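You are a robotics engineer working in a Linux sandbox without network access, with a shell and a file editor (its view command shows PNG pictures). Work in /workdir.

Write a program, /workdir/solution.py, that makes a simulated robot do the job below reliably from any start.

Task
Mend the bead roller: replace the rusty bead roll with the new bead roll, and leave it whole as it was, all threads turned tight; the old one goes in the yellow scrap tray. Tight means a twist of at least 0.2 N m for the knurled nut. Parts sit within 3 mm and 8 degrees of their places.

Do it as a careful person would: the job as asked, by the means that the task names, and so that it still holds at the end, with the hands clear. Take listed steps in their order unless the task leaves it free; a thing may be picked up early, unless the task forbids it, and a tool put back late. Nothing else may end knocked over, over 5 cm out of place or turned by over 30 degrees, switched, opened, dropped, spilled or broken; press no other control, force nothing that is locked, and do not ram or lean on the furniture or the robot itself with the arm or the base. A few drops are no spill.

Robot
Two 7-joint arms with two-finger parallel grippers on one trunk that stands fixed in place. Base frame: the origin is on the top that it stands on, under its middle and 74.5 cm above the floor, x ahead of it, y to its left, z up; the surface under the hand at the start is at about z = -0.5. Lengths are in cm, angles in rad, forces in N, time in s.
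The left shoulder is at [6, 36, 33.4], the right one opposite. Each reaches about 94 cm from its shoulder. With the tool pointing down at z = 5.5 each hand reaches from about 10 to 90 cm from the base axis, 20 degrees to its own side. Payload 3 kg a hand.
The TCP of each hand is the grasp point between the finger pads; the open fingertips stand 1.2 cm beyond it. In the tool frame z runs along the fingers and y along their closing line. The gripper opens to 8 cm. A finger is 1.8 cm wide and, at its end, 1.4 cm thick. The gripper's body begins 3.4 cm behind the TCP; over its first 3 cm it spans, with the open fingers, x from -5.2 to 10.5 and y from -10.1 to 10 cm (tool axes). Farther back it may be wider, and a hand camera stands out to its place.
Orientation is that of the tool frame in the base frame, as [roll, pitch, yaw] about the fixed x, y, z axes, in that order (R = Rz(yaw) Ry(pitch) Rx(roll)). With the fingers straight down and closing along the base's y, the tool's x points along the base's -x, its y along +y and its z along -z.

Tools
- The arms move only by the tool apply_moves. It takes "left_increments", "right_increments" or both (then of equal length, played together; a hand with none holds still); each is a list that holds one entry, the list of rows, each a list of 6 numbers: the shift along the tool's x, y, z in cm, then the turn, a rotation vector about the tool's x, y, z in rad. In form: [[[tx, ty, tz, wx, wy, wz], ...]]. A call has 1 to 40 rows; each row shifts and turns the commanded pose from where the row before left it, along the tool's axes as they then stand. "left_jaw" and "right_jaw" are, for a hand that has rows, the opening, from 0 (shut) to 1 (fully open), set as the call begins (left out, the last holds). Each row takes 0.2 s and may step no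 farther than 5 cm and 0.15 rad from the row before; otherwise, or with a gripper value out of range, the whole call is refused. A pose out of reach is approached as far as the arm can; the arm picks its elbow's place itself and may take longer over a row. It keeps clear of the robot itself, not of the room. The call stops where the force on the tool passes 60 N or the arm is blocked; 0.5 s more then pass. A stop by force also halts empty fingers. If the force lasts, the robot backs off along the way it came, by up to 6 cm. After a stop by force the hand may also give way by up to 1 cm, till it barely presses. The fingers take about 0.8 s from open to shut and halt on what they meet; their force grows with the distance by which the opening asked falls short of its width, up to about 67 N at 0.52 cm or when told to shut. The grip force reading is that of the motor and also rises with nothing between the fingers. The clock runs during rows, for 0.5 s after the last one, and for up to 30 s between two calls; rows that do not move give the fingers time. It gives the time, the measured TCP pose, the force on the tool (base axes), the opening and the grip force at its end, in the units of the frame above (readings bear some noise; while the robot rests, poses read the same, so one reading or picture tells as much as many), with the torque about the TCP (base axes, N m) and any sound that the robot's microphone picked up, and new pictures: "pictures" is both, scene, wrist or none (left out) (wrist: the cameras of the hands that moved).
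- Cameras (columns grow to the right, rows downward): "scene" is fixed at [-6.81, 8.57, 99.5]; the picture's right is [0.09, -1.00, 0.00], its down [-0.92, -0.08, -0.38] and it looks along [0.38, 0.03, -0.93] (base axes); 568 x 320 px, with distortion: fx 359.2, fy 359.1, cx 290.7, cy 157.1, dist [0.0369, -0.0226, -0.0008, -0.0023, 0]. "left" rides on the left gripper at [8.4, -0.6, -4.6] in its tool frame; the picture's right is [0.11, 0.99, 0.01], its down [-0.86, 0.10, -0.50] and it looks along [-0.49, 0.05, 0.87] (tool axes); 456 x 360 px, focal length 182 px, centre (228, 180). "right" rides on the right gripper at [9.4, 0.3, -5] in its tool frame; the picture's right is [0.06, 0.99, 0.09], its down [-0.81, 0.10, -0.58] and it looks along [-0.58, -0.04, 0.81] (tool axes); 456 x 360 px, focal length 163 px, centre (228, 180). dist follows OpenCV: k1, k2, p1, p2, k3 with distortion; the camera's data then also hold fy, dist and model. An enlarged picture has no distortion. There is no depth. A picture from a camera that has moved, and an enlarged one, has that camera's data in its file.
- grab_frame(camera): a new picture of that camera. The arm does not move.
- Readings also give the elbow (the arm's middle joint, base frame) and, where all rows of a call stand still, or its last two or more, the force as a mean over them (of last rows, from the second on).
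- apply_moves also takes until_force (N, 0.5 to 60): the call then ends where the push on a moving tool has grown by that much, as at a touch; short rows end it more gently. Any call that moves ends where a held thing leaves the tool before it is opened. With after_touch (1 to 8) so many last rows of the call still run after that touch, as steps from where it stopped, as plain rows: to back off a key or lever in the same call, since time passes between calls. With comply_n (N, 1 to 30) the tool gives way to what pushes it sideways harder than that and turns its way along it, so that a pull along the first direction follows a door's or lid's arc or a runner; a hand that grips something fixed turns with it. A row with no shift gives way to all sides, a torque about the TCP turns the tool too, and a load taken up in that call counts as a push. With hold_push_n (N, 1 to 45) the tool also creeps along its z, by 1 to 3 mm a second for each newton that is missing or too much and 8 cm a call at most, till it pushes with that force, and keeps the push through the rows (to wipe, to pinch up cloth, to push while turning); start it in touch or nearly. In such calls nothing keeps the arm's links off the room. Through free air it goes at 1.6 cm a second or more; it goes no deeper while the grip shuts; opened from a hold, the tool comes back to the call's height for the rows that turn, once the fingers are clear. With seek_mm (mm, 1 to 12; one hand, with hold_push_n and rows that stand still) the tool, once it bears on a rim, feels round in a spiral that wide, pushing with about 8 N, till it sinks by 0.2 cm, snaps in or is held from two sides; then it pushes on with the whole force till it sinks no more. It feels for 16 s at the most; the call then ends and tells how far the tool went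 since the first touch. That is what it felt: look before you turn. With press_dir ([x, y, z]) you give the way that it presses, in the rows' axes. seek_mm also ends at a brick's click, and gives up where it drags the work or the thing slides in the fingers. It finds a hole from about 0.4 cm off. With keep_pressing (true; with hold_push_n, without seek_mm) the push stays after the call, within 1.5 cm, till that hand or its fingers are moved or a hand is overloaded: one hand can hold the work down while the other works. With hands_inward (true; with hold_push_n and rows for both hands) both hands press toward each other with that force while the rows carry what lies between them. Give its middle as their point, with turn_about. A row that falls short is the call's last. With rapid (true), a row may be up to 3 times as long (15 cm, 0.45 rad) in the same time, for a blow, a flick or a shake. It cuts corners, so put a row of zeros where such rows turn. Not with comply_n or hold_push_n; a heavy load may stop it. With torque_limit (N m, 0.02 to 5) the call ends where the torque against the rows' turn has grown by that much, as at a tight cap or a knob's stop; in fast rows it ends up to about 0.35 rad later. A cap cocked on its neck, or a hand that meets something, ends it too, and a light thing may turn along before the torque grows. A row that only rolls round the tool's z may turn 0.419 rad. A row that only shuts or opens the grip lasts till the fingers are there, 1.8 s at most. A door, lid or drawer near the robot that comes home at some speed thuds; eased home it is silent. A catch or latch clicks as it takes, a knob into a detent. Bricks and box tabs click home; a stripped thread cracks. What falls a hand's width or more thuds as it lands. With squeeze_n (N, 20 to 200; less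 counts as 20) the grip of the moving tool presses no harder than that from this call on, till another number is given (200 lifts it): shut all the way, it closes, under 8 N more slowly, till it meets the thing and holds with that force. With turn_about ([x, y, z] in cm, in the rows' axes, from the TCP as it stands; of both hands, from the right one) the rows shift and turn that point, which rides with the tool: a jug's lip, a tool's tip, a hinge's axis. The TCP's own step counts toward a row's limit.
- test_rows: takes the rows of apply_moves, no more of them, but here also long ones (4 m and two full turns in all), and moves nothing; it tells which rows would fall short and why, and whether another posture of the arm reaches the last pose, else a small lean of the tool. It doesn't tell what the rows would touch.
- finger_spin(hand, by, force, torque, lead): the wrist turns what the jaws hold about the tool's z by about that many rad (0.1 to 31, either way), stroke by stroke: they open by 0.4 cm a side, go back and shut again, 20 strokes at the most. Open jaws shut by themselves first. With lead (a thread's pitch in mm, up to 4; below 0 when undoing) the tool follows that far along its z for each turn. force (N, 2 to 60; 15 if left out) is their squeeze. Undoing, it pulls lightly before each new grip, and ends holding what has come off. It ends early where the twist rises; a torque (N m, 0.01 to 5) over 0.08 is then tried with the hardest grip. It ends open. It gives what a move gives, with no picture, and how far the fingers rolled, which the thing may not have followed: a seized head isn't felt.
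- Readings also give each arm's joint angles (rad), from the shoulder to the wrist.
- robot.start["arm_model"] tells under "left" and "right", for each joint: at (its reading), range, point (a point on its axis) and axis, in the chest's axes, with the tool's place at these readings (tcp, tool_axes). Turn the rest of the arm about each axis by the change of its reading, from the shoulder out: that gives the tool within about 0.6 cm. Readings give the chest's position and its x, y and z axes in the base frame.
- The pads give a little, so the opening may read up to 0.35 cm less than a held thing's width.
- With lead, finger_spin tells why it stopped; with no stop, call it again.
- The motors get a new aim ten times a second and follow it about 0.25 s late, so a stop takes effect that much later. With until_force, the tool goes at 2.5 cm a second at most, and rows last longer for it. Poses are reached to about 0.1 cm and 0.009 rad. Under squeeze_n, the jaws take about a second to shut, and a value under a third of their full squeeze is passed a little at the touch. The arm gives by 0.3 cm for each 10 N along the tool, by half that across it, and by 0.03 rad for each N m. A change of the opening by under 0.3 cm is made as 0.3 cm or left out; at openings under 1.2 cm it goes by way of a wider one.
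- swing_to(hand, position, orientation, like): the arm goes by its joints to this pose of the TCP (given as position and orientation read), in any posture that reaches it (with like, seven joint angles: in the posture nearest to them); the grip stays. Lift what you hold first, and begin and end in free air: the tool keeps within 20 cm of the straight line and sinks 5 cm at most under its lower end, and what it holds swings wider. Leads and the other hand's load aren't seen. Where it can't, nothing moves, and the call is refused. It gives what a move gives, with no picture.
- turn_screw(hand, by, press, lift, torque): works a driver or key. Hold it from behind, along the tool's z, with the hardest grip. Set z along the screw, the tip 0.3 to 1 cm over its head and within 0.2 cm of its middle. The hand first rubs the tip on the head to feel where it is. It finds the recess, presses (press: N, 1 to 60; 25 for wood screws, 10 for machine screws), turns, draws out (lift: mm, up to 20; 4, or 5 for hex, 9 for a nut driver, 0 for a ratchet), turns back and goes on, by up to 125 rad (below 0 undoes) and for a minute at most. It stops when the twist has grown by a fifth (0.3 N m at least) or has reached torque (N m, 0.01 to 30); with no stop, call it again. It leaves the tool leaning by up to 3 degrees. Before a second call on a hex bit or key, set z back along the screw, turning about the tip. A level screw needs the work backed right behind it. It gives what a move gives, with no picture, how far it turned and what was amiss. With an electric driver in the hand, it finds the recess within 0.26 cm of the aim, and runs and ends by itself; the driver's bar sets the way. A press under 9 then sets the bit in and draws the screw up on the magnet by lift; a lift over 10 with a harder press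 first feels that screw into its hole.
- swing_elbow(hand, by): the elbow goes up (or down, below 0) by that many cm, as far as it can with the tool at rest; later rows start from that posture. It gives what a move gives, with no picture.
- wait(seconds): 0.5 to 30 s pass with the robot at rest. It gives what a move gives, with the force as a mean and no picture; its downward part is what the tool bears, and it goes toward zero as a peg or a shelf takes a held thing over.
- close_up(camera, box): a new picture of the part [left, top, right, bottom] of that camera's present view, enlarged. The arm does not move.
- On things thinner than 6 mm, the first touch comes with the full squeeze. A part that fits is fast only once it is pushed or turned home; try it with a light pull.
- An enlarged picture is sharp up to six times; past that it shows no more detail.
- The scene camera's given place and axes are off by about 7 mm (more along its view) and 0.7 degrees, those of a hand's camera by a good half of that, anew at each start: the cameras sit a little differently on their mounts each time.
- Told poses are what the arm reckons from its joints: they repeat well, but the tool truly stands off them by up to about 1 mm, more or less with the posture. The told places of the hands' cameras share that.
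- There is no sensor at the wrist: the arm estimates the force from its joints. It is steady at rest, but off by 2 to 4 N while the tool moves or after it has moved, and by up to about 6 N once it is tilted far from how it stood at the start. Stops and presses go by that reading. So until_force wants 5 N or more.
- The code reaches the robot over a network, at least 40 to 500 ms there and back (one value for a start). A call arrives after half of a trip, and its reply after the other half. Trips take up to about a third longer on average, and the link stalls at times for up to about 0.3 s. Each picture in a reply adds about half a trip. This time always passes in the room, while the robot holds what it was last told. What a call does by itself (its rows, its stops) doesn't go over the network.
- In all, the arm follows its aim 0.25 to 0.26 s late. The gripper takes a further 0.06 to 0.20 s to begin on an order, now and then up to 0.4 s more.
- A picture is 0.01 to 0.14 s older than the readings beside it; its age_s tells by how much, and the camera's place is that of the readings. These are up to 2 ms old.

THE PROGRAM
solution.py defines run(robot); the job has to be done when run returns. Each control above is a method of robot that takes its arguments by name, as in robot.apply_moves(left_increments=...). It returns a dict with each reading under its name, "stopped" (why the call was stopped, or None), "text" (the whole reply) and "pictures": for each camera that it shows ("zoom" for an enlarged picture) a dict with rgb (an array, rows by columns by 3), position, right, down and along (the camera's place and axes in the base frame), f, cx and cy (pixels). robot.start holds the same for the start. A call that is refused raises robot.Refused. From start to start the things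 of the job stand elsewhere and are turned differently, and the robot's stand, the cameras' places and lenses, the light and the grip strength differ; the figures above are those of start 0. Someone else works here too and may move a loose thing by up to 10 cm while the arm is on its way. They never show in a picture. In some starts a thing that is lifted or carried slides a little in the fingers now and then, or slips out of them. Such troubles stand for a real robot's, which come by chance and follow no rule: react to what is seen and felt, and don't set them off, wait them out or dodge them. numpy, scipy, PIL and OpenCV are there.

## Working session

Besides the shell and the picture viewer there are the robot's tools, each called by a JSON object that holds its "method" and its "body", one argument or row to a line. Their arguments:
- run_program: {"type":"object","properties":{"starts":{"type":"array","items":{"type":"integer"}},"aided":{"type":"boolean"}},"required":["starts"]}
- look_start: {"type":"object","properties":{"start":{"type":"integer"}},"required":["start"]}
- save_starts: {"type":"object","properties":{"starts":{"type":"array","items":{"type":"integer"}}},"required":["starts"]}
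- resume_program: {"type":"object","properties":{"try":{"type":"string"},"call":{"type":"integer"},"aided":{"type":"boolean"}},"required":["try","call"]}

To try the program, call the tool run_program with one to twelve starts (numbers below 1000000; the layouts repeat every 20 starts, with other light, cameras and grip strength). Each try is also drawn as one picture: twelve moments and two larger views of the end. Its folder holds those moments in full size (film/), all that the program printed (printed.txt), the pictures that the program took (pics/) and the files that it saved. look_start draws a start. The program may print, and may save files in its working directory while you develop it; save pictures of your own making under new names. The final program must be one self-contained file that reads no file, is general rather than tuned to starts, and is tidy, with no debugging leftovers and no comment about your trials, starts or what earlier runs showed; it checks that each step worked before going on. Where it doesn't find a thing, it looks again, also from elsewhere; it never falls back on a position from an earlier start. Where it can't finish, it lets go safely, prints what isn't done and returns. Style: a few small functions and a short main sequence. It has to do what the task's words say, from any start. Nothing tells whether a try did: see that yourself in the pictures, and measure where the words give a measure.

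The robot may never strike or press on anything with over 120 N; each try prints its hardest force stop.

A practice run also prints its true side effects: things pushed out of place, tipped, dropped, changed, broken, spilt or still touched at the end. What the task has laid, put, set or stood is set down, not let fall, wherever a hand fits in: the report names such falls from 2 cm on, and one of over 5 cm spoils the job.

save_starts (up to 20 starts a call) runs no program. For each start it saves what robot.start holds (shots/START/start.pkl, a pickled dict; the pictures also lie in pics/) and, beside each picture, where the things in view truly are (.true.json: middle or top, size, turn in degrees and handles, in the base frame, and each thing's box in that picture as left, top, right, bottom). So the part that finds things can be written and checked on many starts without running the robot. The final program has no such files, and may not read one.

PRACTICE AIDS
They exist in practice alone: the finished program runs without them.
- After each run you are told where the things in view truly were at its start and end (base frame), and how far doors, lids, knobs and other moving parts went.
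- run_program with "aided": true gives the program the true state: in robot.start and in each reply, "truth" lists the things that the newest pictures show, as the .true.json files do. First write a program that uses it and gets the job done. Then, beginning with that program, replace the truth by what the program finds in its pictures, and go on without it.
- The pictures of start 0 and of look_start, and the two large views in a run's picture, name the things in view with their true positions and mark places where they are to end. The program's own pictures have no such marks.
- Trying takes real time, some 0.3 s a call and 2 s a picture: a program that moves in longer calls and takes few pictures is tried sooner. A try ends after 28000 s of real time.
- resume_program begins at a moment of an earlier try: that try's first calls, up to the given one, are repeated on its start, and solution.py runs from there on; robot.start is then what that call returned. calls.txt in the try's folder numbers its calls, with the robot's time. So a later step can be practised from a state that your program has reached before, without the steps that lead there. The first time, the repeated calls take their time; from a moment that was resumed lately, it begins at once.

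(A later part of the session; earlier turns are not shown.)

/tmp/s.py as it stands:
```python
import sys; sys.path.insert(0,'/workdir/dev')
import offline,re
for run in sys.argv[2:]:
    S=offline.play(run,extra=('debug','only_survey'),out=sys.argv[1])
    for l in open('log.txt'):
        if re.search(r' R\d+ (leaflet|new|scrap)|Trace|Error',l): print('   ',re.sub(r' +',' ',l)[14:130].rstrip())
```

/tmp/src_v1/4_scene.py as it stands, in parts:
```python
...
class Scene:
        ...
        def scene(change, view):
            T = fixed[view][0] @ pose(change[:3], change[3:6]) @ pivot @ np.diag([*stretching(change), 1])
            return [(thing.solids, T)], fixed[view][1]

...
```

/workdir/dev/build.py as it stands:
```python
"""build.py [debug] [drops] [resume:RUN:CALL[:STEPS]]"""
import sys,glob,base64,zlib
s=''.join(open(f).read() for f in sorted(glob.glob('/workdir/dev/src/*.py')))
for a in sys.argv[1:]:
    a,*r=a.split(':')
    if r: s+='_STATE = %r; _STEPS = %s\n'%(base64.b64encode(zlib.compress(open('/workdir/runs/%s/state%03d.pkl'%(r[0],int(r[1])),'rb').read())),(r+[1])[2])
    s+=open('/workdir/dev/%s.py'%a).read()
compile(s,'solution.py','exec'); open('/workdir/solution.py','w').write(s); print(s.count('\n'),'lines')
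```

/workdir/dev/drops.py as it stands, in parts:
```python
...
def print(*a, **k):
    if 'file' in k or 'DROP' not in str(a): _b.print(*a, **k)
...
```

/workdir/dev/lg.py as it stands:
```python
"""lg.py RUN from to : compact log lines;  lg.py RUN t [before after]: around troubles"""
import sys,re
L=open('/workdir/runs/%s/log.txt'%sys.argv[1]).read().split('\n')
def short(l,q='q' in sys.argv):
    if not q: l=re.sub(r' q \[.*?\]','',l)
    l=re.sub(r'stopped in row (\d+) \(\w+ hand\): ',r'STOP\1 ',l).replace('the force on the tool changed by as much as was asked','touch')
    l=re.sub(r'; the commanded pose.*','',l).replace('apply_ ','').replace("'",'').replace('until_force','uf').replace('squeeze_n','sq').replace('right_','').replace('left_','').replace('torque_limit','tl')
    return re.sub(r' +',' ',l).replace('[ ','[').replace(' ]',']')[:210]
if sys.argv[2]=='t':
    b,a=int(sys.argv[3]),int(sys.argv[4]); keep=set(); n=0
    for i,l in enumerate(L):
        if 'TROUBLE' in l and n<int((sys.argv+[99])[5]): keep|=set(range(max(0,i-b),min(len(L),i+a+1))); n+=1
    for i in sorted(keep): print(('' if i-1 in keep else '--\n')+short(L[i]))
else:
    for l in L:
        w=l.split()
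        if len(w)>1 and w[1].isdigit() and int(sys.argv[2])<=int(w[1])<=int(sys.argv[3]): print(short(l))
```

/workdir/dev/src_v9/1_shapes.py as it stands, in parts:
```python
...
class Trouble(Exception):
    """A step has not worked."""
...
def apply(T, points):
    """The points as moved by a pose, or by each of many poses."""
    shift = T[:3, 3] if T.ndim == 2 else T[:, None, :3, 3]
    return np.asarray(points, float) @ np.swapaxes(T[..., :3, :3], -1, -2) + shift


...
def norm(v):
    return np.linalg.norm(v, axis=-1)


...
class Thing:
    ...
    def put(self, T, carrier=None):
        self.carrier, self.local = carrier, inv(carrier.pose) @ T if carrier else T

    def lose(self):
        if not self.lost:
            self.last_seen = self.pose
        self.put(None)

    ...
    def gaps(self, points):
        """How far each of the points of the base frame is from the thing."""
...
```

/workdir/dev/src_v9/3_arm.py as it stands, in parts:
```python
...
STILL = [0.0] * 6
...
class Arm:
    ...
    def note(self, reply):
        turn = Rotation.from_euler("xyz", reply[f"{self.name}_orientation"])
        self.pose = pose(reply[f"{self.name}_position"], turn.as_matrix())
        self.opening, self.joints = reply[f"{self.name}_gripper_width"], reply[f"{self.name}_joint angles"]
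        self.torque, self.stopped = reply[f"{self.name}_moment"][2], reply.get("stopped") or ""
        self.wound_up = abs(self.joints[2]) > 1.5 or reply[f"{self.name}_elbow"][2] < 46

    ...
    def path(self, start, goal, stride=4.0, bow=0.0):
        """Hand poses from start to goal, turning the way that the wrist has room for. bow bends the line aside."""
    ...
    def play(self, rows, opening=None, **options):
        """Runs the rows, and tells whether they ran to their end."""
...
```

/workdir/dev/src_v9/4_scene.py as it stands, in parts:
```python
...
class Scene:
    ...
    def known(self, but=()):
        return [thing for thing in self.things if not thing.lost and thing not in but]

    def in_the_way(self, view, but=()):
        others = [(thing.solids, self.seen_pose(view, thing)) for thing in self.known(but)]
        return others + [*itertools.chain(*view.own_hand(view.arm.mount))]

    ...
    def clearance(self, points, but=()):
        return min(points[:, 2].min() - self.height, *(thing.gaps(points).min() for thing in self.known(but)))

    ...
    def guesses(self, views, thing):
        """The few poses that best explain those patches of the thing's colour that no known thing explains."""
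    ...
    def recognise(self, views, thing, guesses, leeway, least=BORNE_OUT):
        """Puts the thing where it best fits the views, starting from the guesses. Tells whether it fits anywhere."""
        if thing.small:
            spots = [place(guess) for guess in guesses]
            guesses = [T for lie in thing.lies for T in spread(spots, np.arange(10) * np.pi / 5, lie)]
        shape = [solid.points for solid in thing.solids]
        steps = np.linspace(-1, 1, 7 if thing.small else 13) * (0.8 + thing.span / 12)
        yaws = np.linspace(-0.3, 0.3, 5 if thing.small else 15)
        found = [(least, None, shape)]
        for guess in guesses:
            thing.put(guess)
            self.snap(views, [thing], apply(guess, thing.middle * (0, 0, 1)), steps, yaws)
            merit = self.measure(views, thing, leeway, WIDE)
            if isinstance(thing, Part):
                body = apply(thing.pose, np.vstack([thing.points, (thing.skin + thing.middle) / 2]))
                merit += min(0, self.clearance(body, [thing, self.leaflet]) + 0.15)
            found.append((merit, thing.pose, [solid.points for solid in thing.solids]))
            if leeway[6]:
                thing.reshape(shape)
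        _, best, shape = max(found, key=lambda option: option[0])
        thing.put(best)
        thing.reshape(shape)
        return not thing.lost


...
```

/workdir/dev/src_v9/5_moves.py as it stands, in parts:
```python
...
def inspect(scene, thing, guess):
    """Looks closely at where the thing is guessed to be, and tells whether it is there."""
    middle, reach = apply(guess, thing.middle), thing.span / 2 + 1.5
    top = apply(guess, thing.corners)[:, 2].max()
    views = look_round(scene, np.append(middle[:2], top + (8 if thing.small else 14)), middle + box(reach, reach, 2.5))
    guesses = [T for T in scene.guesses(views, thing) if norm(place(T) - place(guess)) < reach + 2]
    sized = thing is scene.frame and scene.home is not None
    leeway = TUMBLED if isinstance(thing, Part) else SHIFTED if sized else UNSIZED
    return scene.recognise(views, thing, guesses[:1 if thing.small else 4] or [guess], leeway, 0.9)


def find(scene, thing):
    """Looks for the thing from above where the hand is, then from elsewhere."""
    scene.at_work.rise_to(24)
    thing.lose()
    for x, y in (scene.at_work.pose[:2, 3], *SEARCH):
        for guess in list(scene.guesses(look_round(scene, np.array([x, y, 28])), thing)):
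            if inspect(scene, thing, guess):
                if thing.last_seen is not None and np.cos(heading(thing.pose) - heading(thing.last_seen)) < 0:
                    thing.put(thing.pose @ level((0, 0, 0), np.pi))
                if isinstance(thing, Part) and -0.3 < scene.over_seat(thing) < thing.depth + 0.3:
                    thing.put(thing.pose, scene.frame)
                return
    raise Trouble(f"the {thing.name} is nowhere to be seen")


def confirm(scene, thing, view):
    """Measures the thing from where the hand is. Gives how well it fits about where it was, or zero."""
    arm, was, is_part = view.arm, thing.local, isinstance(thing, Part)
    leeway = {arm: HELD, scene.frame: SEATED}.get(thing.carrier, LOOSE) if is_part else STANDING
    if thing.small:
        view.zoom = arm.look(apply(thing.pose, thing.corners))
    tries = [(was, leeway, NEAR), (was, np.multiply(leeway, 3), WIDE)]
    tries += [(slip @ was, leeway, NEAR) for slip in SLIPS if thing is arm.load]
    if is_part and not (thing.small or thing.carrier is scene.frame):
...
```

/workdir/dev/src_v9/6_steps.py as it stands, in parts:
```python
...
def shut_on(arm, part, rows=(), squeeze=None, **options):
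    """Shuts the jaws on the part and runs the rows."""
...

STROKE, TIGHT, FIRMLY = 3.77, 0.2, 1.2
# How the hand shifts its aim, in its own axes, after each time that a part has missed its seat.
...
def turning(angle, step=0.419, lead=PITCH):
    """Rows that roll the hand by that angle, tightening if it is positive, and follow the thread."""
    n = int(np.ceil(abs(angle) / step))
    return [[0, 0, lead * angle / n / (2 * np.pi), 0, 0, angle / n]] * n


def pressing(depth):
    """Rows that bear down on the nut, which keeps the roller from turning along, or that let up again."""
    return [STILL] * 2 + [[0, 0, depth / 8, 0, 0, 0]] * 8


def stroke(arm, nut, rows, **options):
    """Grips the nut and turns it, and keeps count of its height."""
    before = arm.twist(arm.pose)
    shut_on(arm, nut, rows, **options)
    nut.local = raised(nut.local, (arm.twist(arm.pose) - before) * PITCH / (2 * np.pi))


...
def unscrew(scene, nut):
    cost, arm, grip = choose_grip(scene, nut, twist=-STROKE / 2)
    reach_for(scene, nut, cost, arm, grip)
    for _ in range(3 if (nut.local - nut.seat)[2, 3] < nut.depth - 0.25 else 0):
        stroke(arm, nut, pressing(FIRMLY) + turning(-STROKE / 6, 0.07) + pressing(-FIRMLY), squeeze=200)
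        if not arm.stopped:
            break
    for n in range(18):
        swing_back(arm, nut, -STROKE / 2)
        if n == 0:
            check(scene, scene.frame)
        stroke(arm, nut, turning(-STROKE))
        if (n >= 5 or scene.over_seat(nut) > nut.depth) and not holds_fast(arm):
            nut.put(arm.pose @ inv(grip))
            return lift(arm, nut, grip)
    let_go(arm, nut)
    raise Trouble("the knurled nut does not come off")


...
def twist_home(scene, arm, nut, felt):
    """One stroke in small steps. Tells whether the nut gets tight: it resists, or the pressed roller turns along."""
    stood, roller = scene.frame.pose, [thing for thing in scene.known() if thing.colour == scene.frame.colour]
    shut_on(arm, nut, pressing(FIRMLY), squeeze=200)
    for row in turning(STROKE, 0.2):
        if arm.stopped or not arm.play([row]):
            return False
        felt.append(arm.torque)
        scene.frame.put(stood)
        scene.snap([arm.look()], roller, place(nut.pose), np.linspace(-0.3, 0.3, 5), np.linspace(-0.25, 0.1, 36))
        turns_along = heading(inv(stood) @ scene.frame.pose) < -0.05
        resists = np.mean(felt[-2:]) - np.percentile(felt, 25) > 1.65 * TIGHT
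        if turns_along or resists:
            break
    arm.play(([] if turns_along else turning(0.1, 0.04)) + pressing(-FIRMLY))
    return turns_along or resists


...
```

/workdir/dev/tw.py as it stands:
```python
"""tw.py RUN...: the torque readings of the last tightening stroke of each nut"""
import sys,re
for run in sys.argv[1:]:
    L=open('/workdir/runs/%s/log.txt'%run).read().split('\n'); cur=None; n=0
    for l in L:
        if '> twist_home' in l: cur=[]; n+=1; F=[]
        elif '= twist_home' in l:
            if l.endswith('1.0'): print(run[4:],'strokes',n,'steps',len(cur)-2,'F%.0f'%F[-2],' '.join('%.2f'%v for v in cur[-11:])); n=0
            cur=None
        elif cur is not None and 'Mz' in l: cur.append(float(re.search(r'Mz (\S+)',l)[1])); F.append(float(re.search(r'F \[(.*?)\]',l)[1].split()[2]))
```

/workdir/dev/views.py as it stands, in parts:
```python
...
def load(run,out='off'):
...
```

```bash
cd /workdir; cat > dev/press.py <<'E'
import glob,re,sys,numpy as np
rows=[]
for pat in sys.argv[1:]:
  for f in sorted(glob.glob('/workdir/runs/%s_start*/log.txt'%pat)):
    L=open(f).read().split('\n'); cur=None; out=[]; stops=0
    for l in L:
        if '> twist_home' in l: cur=[]; hand=l.split()[4][0]
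        elif '= twist_home' in l and cur: out.append((hand,cur)); cur=None
        elif cur is not None and ' F [' in l: cur.append(np.array(re.search(r' F \[(.*?)\]',l)[1].split(),float))
        stops+='passed its limit' in l
    s=' '.join('%s%.0f/%.0f/%.0f'%(h,c[0][2],c[max(0,len(c)-2)][2],max(np.linalg.norm(x) for x in c)) for h,c in out[:5])
    print(f.split('/')[-2][9:],s,'STOPS %d'%stops if stops else '')
E
echo "first Fz / last Fz / max |F| per stroke"; python3 dev/press.py 049 039; grep -m6 "squeeze_n': 200" runs/049_start136/log.txt | sed 's/ q \[.*\] / /' | cut -c1-170
```

```text
first Fz / last Fz / max |F| per stroke
129 r22/20/23 r21/18/23 r26/24/27 
130 r29/23/30 r23/16/24 r22/18/24 r23/15/24 r22/16/23 
131 r41/35/44 r38/29/41 r35/30/39 r27/26/34 r28/23/34 
132  
133 r29/21/31 r25/20/27 r32/36/37 r30/26/34 
134 r28/26/34 r29/20/32 r42/30/44 r30/26/34 
135 r30/28/33 r29/25/31 r24/21/27 
136 l39/45/50 l46/51/56 l51/53/58 l1/1/3 l2/2/3 STOPS 48
137 r29/29/31 r35/34/36 r26/24/26 r24/24/26 r26/22/27 
138 r31/22/33 r30/26/33 r28/27/31 r26/24/29 
139 r32/23/35 r28/29/35 r32/28/37 r31/30/36 
140 r33/30/37 r26/24/32 r25/25/28 
104 r26/22/28 r25/21/27 r30/37/37 r33/37/39 
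106 r41/34/43 r36/30/40 r30/24/33 
107 l38/38/43 r27/29/31 r25/25/32 r26/28/32 
108 r32/25/35 r30/32/34 r35/30/39 r33/31/40 
109 r25/23/28 r26/25/30 r28/25/32 r30/31/35 
110 r32/28/37 r32/31/36 r25/26/31 r26/24/28 
111 r43/31/48 r33/28/35 r30/28/35 r24/24/28 
112 r32/26/35 r24/19/29 r23/25/27 r24/25/33 r29/32/36 
113  
114 r23/17/25 r29/37/38 r24/18/25 
115 r26/22/31 r30/30/34 r30/28/34 
116 l39/42/46 l30/25/31 r34/26/36 r26/17/27 
  60.2  31   . apply_ r 1 {'squeeze_n': 200, 'right_jaw': 0.0} [24.53 15.15  9.61] F [3.  0.2 0.2] Mz 0.07 w 2.76 
  96.8  43   . apply_ l 30 {'squeeze_n': 200, 'left_jaw': 0.0} [32.33  8.86 10.72] F [-0.4  0.7  0.9] Mz 0.08 w 2.7 
 214.0  90   . apply_ r 30 {'squeeze_n': 200, 'right_jaw': 0.0} [17.16 10.16 10.77] F [ 1.7 -0.2  1.1] Mz 0.13 w 2.7 
 815.3 349    . apply_ l 11 {'squeeze_n': 200, 'left_jaw': 0.0} [32.27  8.88 10.6 ] F [-11.6  11.8  38.7] Mz 0.11 w 2.61 
 857.5 390    . apply_ l 11 {'squeeze_n': 200, 'left_jaw': 0.0} [32.25  8.88 10.65] F [-11.2  13.7  46.4] Mz 0.1 w 2.67 
 872.9 403    . apply_ l 11 {'squeeze_n': 200, 'left_jaw': 0.0} [32.3   8.92 10.48] F [-13.9  16.4  51.2] Mz 0.13 w 2.64 
```

```bash
cd /workdir && python3 - <<'E'
import sys,glob; sys.path.insert(0,'/workdir/dev')
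def rep(old,new):
    fs=[f for f in glob.glob('/workdir/dev/src/*.py') if old in open(f).read()]
    assert len(fs)==1,(old,fs); s=open(fs[0]).read(); assert s.count(old)==1,old; open(fs[0],'w').write(s.replace(old,new))
rep('''        self.torque, self.stopped = reply[f"{self.name}_moment"][2], reply.get("stopped") or ""
''','''        self.push, self.torque = float(norm(reply[f"{self.name}_ft_force"])), reply[f"{self.name}_moment"][2]
        self.stopped = reply.get("stopped") or ""
''')
rep('STROKE, TIGHT, FIRMLY = 3.77, 0.2, 1.2','STROKE, TIGHT, FIRMLY = 3.77, 0.2, 38')
rep('''    """Rows that bear down on the nut, which keeps the roller from turning along, or that let up again."""
    return [STILL] * 2 + [[0, 0, depth / 8, 0, 0, 0]] * 8
''','''    """Rows that aim the hand that much deeper, or that let up again."""
    return [STILL] * 2 + [[0, 0, depth / 8, 0, 0, 0]] * 8


def bear_down(arm, nut):
    """Grips the nut hard and presses on it, which keeps the roller from turning along. Gives how deep the hand aims."""
    trial, deepest = 0.7, 1.2
    shut_on(arm, nut, pressing(trial), squeeze=200)
    depth = min(deepest, trial * FIRMLY / max(arm.push, 1))
    arm.play(pressing(depth - trial))
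    return depth
''')
rep('''        stroke(arm, nut, pressing(FIRMLY) + turning(-STROKE / 6, 0.07) + pressing(-FIRMLY), squeeze=200)
        if not arm.stopped:
            break
''','''        depth = bear_down(arm, nut)
        if not arm.stopped and arm.play(turning(-STROKE / 6, 0.07) + pressing(-depth)):
            break
''')
rep('''    shut_on(arm, nut, pressing(FIRMLY), squeeze=200)
''','''    depth = bear_down(arm, nut)
''')
rep('''        if turns_along or resists:
            break
''','''        if turns_along or resists or arm.push > 1.3 * FIRMLY:
            break
''')
rep('turning(0.1, 0.04)) + pressing(-FIRMLY))','turning(0.1, 0.04)) + pressing(-depth))')
rep('''    def in_the_way(self, view, but=()):
''','''    def lighter_than(self, thing):
        """The loose parts that the thing may have knocked away."""
        return [other for other in self.known() if other.small and not (other.carrier or thing.small)]

    def in_the_way(self, view, but=()):
''')
rep('self.clearance(body, [thing, self.leaflet]) + 0.15)','self.clearance(body, [thing, self.leaflet, *self.lighter_than(thing)]) + 0.15)')
rep('guesses[:1 if thing.small else 4] or [guess]','guesses[:2 if thing.small else 4] or [guess]')
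rep('''                    thing.put(thing.pose, scene.frame)
                return
    raise Trouble(f"the {thing.name} is nowhere to be seen")
''','''                    thing.put(thing.pose, scene.frame)
                return find_neighbours(scene, thing)
    raise Trouble(f"the {thing.name} is nowhere to be seen")


def find_neighbours(scene, thing):
    """Finds anew the small parts that lay where the thing has come to lie."""
    hit = [part for part in scene.lighter_than(thing) if thing.gaps(apply(part.pose, part.corners)).min() < 4]
    for part in hit:
        part.lose()
    for part in hit:
        find(scene, part)
''')
E
grep -c FIRMLY dev/src/6_steps.py; ls runs/049_start136/state* | tr '\n' ' ' | sed 's/runs.049_start136.//g'; python3 dev/build.py debug resume:049_start132:195:7
```

```text
3
state025.pkl state034.pkl state078.pkl state121.pkl state135.pkl state154.pkl state173.pkl state189.pkl state220.pkl state244.pkl state267.pkl state298.pkl state414.pkl state434.pkl state454.pkl state474.pkl state494.pkl state514.pkl state534.pkl 1763 lines
```

{"method": "resume_program", "body": {
  "try": "049_start132",
  "call": 195,
  "aided": true
}}

```text
start 132: the program ran to its end; ended at 1522 s after 573 calls; force stops 0; side effects: none; picture: runs/050_start132/film.png
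truly, at the start (base frame, cm): bead roller frame middle [35.7, -2.0, 5.1], turned -86.0 degrees; new bead roll middle [35.4, 38.4, 2.8], turned -59.0 degrees; bridge bar middle [35.7, -2.0, 9.1], turned -86.0 degrees; bearing keeper middle [35.4, 2.6, 7.6], turned -86.0 degrees; knurled nut middle [35.2, 5.4, 10.1], turned -86.0 degrees; knurled nut middle [36.2, -9.4, 10.3], turned -56.0 degrees; rusty bead roll middle [35.7, -2.0, 5.8], turned -86.0 degrees; yellow scrap tray top [33.2, -23.9, 0.4], turned -84.0 degrees; bead roller leaflet middle [61.6, -0.9, 13.2], turned -94.0 degrees; scrap tray middle [33.2, -23.9, 1.5], turned -84.0 degrees; roll rest middle [37.2, 37.5, 1.6], turned -95.0 degrees
truly, at the end (base frame, cm): bead roller frame middle [35.5, -2.0, 5.1], turned -86.0 degrees; new bead roll middle [35.5, -2.0, 5.8], turned -86.0 degrees; bridge bar middle [35.6, -2.0, 9.1], turned -86.0 degrees; bearing keeper middle [35.9, -6.7, 7.6], turned -86.0 degrees; bearing keeper middle [35.2, 2.6, 7.6], turned -86.0 degrees; knurled nut middle [35.0, 5.4, 10.1], turned 156.0 degrees; knurled nut middle [36.1, -9.4, 10.1], turned 55.0 degrees; rusty bead roll middle [33.3, -23.9, 2.1], turned -59.0 degrees; yellow scrap tray top [33.2, -23.9, 0.4], turned -84.0 degrees; roll rest middle [37.2, 37.5, 1.6], turned -95.0 degrees
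Trying again: the knurled nut slipped out of the fingers.
The bead roller is mended.
clock 1522 calls 570 pics 265 real 1770 cpu 233
```

```bash
cd /workdir && python3 dev/build.py && grep " R[0-9]\|TROUBLE\|> find\|> drag\|> turn_over\|> fit\|> screw" runs/050_start132/log.txt | cut -c1-150 | head -30; python3 dev/press.py 050; python3 dev/tw.py 050_start132
```

```text
1616 lines
   0.0   0  > find new roll
 482.8  22    R001 new roll OK 1 1 ERR [ 0.   -0.01 -0.02] yaw 0 tilt 12/6 0.4s [0.74 1.  ]
 482.8  22   > find knurled nut
 529.5  43     R002 knurled nut NO 1 50 lost 11.3s [0.47 0.93] [0.4  0.99] [0.39 0.99]
 559.7  55     R003 knurled nut OK 2 100 ERR [-0.03  0.02 -0.02] yaw -75 tilt 0/1 22.8s [0.75 0.98] [0.75 0.99] [0.73 1.  ]
 559.7  55   > find keeper
 621.0  76     R004 keeper OK 1 90 ERR [ 0.02  0.01 -0.06] yaw -0 tilt 0/1 26.3s [0.9 1. ] [0.91 0.99] [0.9 1. ]
 621.0  76   > find keeper
 684.8  97     R005 keeper OK 1 90 ERR [ 0.04 -0.   -0.04] yaw 0 tilt 0/0 27.3s [0.95 0.99] [0.94 0.99] [0.94 0.99]
 684.8  97  > turn_over new roll
 747.2 111  > fit new roll
 788.5 128  > fit keeper
 818.5 151  > fit keeper
 847.2 174  > fit bridge bar
 900.7 205  > screw_on knurled nut
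 919.0 217     !! TROUBLE the knurled nut slipped out of the fingers
 919.0 217  > find knurled nut
 953.8 238    R059 knurled nut OK 1 50 ERR [ 1.1   3.49 -1.2 ] yaw -43 tilt 0/179 12.4s [0.78 0.99] [0.77 0.99] [0.77 0.99]
 953.8 238  > turn_over knurled nut
1014.2 261    > find knurled nut
1057.5 283      R065 knurled nut OK 1 50 ERR [-0.   -0.01 -0.03] yaw 9 tilt 90/90 13.1s [0.87 0.98] [0.85 0.98] [0.76 0.93]
1057.5 283  > turn_over knurled nut
1126.2 303  > screw_on knurled nut
1343.8 446  > screw_on knurled nut
132 r17/25/33 r16/28/33 r16/22/29 r24/25/35 r18/24/35 
start132 strokes 3 steps 3 F22 -0.05 -0.07 0.50 0.56 0.40
start132 strokes 2 steps 17 F24 0.14 0.14 0.09 0.13 -0.01 0.10 0.22 0.16 0.47 0.51 0.12
```

```bash
cd /workdir; python3 - <<'E'
import glob,re,numpy as np
good=[];odd=[];no=[]
for f in sorted(glob.glob('/workdir/runs/0[3-5][0-9]_start*/log.txt')):
    if int(f.split('/')[-2][:3])<38: continue
    for l in open(f):
        m=re.search(r'R(\d+) (knurled nut|keeper) (OK|NO) .*?s \[(.*?)\]',l)
        if m:
            s=np.array(m[4].split(),float)@(1,.45)
            if m[3]=='NO': no.append(round(s,2)); continue
            good.append(round(s,2))
            if s<1.1: odd.append((f.split('/')[-2],m[1],m[2],round(s,2),re.search(r'(ERR|at) \[.*?\]',l)[0]))
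print(len(good),np.percentile(good,[0,5,10,50]),'rejected',sorted(no)[-8:])
for o in odd: print(*o)
E
python3 dev/build.py debug resume:049_start136:298:3
```

```text
177 [1.07  1.178 1.216 1.29 ] rejected [np.float64(0.85), np.float64(0.88), np.float64(0.89), np.float64(0.9), np.float64(0.9), np.float64(0.91), np.float64(0.92), np.float64(0.96)]
039_start112 113 knurled nut 1.09 ERR [-0.05  0.01  0.03]
043_start125 017 knurled nut 1.09 ERR [ 0.25 -0.04 -0.25]
043_start125 021 knurled nut 1.07 ERR [ 0.05 -0.04 -0.03]
043_start125 359 keeper 1.09 ERR [ 0.03  0.12 -0.03]
043_start128 125 keeper 1.07 ERR [-0.06  0.01 -0.03]
1763 lines
```

{"method": "resume_program", "body": {
  "try": "049_start136",
  "call": 298,
  "aided": true
}}

```text
start 136: the program ran to its end; ended at 1177 s after 292 calls; force stops 1, the hardest at 60 N; side effects: none; picture: runs/051_start136/film.png
truly, at the start (base frame, cm): bead roller frame middle [21.6, 15.5, 4.5], turned -5.0 degrees; new bead roll middle [25.3, 33.3, 2.1], turned -179.0 degrees; bridge bar middle [21.6, 15.5, 8.6], turned -5.0 degrees; bearing keeper middle [16.8, 15.8, 7.0], turned -5.0 degrees; bearing keeper middle [26.3, 15.1, 7.0], turned -5.0 degrees; knurled nut middle [14.0, 16.1, 9.9], turned 72.0 degrees; knurled nut middle [29.1, 14.8, 9.8], turned -145.0 degrees; rusty bead roll middle [21.6, 15.5, 5.2], turned -5.0 degrees; yellow scrap tray top [23.0, -18.1, -0.4], turned -82.0 degrees; bead roller leaflet middle [50.7, 3.1, 12.5], turned -98.0 degrees; shop rag middle [54.8, 85.1, 16.3], its own corners [[50.4, 92.1, 15.5], [57.4, 92.6, 15.6], [66.9, 82.8, 18.1], [49.8, 73.4, 15.7]], 53% lying open; roll rest middle [26.1, 35.3, 1.0], turned -90.0 degrees
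truly, at the end (base frame, cm): bead roller frame middle [21.8, 15.0, 4.5], turned -5.0 degrees; new bead roll middle [21.7, 15.0, 5.2], turned -5.0 degrees; bridge bar middle [21.8, 15.0, 8.6], turned -5.0 degrees; bearing keeper middle [17.0, 15.4, 7.0], turned -5.0 degrees; bearing keeper middle [26.5, 14.6, 7.0], turned -5.0 degrees; knurled nut middle [14.2, 15.7, 9.6], turned 150.0 degrees; knurled nut middle [29.3, 14.3, 9.6], turned 151.0 degrees; rusty bead roll middle [22.9, -16.1, 1.4], turned 45.0 degrees; yellow scrap tray top [23.0, -18.1, -0.4], turned -82.0 degrees; roll rest middle [26.1, 35.3, 1.0], turned -90.0 degrees
The bead roller is mended.
clock 1176 calls 289 pics 113 real 913 cpu 20
```

```bash
cd /workdir && python3 dev/build.py; python3 dev/press.py 051; python3 dev/tw.py 051_start136
```

```text
1616 lines
136 l24/42/46 l26/47/51 l29/41/45 r17/33/35 r20/33/38 
start136 strokes 3 steps 8 F41 0.12 0.12 0.13 0.13 0.10 0.16 0.22 0.50 0.66 0.20
start136 strokes 2 steps 17 F33 0.04 0.02 -0.01 0.00 0.03 -0.04 -0.06 0.06 0.18 0.45 0.24
```

```bash
cd /workdir; grep -c "_log" solution.py; n=$(grep "passed its limit" runs/051_start136/log.txt | awk '{print $2}' | head -1); python3 dev/lg.py 051_start136 $((n-14)) $((n+6)) | cut -c1-150
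```

```text
0
 0.0 0 grip 2.0 left [39.06 41.91 0.89] in part [0. 0. 1.55] lean 0.00 twist -0.18 strain 0.00 clear 0.32 0.0s
 0.0 0 > screw_on knurled nut
 0.0 0 > start_thread knurled nut
 0.0 0 grip 2.3 left [39.06 41.91 0.89] in part [0. 0. 1.55] lean 0.00 twist -0.18 strain 0.00 clear 0.32 0.0s
 0.0 0 > reach_for knurled nut left
 699.1 1 . r 24 [41.78 -48.05 38.04] F [1.2 -1. -1.6] Mz -0.12 w 4.02 
 701.6 2 . l 8 {jaw: 0.49} [39.05 41.93 7.92] F [-0.3 0. -0.7] Mz 0.16 w 3.96 
 701.6 4 m001 knurled nut OK - sc [0.75 0.98] d [-0.07 0.1 0.] [0.0, -0.006, -0.011] ERR [-0.1 0.02 0.11] yaw -27 tilt 0/0 #0 0.2s
 705.4 5 . l 4 {uf: 9} [38.99 42.04 3.79] F [0.1 -0.9 0.8] Mz 0.13 w 3.96 
```

```bash
cd /workdir && echo "in new part: $(grep -c 'passed its limit' runs/051_start136/log.txt)"; n=$(grep "passed its limit" runs/049_start136/log.txt | awk '{print $2}' | head -1); echo "first in the old run: call $n"; python3 dev/lg.py 049_start136 $((n-2)) $((n+3)) | cut -c1-190
```

```text
in new part: 0
first in the old run: call 280
 654.4 278 . r 1 {uf: 9} [42.04 -39.05 2.79] F [1.3 -0.7 -2.1] Mz 0.02 w 2.79 
 654.4 278 > lower right
 657.5 279 . r 11 {uf: 6} [42.08 -39.01 0.69] F [2.2 -1.5 -2.8] Mz 0.08 w 2.79 
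 657.5 279 = lower -0.102
 658.6 280 . r 3 {jaw: 0.5} [42.06 -38.97 0.63] F [1.4 -0.8 0.2] Mz 0.11 w 3.99 STOP1 the force on the tool passed its limit at 60 N (the readings are from after the stop)
 658.6 281 m096 bridge bar OK - sc [0.98 1.] d [-0.02 -0.07 -0.15] [-0.0, 0.0, -0.009] ERR [-0.06 -0.03 -0.01] yaw 0 tilt 0/0 #0 0.1s
 658.6 281 grip 14.8 right [42.04 -39.03 0.61] in part [0. 0. 1.4] lean 0.00 twist 1.12 strain 0.00 clear 0.05 0.0s
 658.6 281 > reach_for bridge bar right
 660.7 282 . r 3 {jaw: 0.5} [41.99 -39.04 7.61] F [1.1 -0.4 0.] Mz -0.06 w 4.05 
 660.7 283 m097 bridge bar OK - sc [0.98 1.] d [-0.01 0.03 -0.01] [0.0, 0.008, 0.004] ERR [0.03 0. -0.02] yaw 0 tilt 0/0 #0 0.1s
```

```bash
cd /workdir && python3 dev/lg.py 049_start136 129 135 | cut -c1-160; echo ...; python3 dev/lg.py 049_start136 267 277 | cut -c1-160 | tail -n +3; python3 dev/lg.py 049_start136 284 289 | cut -c1-160; python3 -c "
import pickle; print('table',pickle.load(open('runs/049_start136/state267.pkl','rb'))['height'])"
```

```text
 306.0 129 m030 bridge bar OK right sc [0.94 1.] d [-0.01 -0.01 0.03] [0.001, -0.004, 0.002] ERR [-0.03 -0.04 0.02] yaw 0 tilt 0/1 #0 0.1s
 306.0 129 > put_on_mat right
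 312.8 130 . r 20 [42.29 -39. 5.51] F [1.7 -0.8 -3.3] Mz 0.06 w 2.79 
 312.8 131 m031 bridge bar OK right sc [0.95 1.] d [0.01 0.01 0.01] [-0.001, 0.001, 0.001] ERR [-0.02 -0.06 -0.09] yaw 0 tilt 0/0 #0 0.1s
 315.4 132 . r 1 {uf: 9} [42.06 -39.13 2.74] F [0.9 0.4 -1.7] Mz 0.09 w 2.79 
 315.4 132 > lower right
 318.4 133 . r 11 {uf: 6} [42.01 -39.01 0.67] F [1.3 -0.3 -2.] Mz 0.0 w 2.79 
 318.4 133 = lower -0.13
 320.1 134 . r 3 {jaw: 0.5} [41.95 -38.98 4.66] F [2.5 0.4 -0.2] Mz 0.06 w 3.99 
 320.1 135 m032 bridge bar OK - sc [0.99 1.] d [-0. -0.06 -0.14] [-0.0, 0.004, -0.01] ERR [-0.01 -0.03 0.01] yaw 1 tilt 0/0 #0 0.1s
 320.1 135 > lay_aside keeper
 320.1 135 grip 0.2 right [29.39 9.04 8.37] in part [0. 0. 2.49] lean 0.00 twist 1.18 strain 0.00 clear 0.35 0.1s
 320.1 135 > reach_for keeper right
...
 632.3 267 > fit bridge bar
 632.3 267 grip 11.0 right [41.99 -39.03 0.63] in part [0. 0. 1.4] lean 0.00 twist 1.13 strain 0.00 clear 0.06 0.0s
 632.3 267 grip 10.9 right [41.99 -39.03 0.63] in part [0. 0. 1.4] lean 0.00 twist 1.13 strain 0.00 clear 0.06 0.0s
 632.3 267 > reach_for bridge bar right
 639.2 268 . r 17 {jaw: 0.5} [41.98 -39.13 7.6] F [1.5 0.3 0.3] Mz -0.01 w 4.11 
 639.2 269 m092 bridge bar OK - sc [0.98 1.] d [0.01 0.01 -0.03] [-0.0, 0.003, 0.0] ERR [-0. -0.02 -0.02] yaw 1 tilt 0/0 #0 0.1s
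 642.4 270 . r 4 {uf: 9} [42.09 -38.98 3.63] F [0.3 0.5 0.1] Mz -0.03 w 4.11 
 642.4 271 m093 bridge bar OK - sc [0.99 1.] d [-0.01 0.01 0.] [-0.0, -0.002, -0.0] ERR [-0.01 -0.01 -0.02] yaw 1 tilt 0/0 #0 0.1s
 645.7 272 . r 8 {uf: 9} [41.97 -39.06 0.61] F [2.4 0.1 -0.6] Mz -0.08 w 4.11 
 647.8 273 . r 1 {sq: 45, jaw: 0.0} [41.96 -39.06 0.62] F [-0.3 -0.1 4.4] Mz -0.08 w 2.79 
 647.8 273 > lift right bridge bar
 649.8 274 . r 5 {uf: 15} [41.99 -39.03 2.63] F [1.6 -0.2 -2.4] Mz -0.08 w 2.79 
 649.8 275 m094 bridge bar OK right sc [0.93 1.] d [-0.01 0.01 0.] [-0.001, -0.006, 0.003] ERR [-0.01 0.01 -0.04] yaw 1 tilt 0/0 #0 0.1s
 649.8 275 > put_on_mat right
 651.7 276 . r 2 [41.95 -39.03 5.33] F [-0.7 -0.5 -3.] Mz -0.16 w 2.79 
 651.7 277 m095 bridge bar OK right sc [0.95 1.] d [-0. -0. 0.01] [0.0, 0.002, -0.0] ERR [0.02 -0. -0.02] yaw 0 tilt 0/0 #0 0.1s
 663.8 284 . r 4 {uf: 9} [42.04 -39.07 3.63] F [1. -0.2 0.1] Mz 0.09 w 4.05 
 663.8 285 m098 bridge bar OK - sc [0.99 1.] d [-0.02 -0.02 -0.] [-0.0, -0.002, 0.003] ERR [0.01 -0.02 -0.02] yaw 1 tilt 0/0 #0 0.1s
 667.0 286 . r 8 {uf: 9} [41.99 -38.96 0.59] F [1.5 -0.2 0.7] Mz 0.14 w 4.05 
 668.7 287 . r 1 {sq: 45, jaw: 0.0} [41.98 -38.96 0.6] F [0.5 0.3 0.5] Mz 0.13 w 2.82 
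 668.7 287 > lift right bridge bar
 670.5 288 . r 5 {uf: 15} [41.99 -38.97 2.59] F [2.2 -0.6 -3.7] Mz -0.07 w 2.82 
 670.5 289 m099 bridge bar OK right sc [0.9 1.] d [-0.04 0. -0.02] [-0.0, -0.002, 0.002] ERR [-0.03 -0.03 -0.09] yaw 1 tilt 0/0 #0 2.2s
 670.5 289 > guide_in right bridge bar
table -0.6385387350437666
```

```bash
cd /workdir && python3 - <<'E'
import sys; sys.path.insert(0,'/workdir/dev'); from edit import *
rep('5_moves.py','''    return scene.recognise(views, thing, guesses[:2 if thing.small else 4] or [guess], leeway, 0.9)
''','''    count, least = (2, 0.98) if thing.small else (4, 0.9)
    return scene.recognise(views, thing, guesses[:count] or [guess], leeway, least)
''')
E
cp -r dev/src dev/src_v10; python3 dev/build.py debug
```

```text
1740 lines
```

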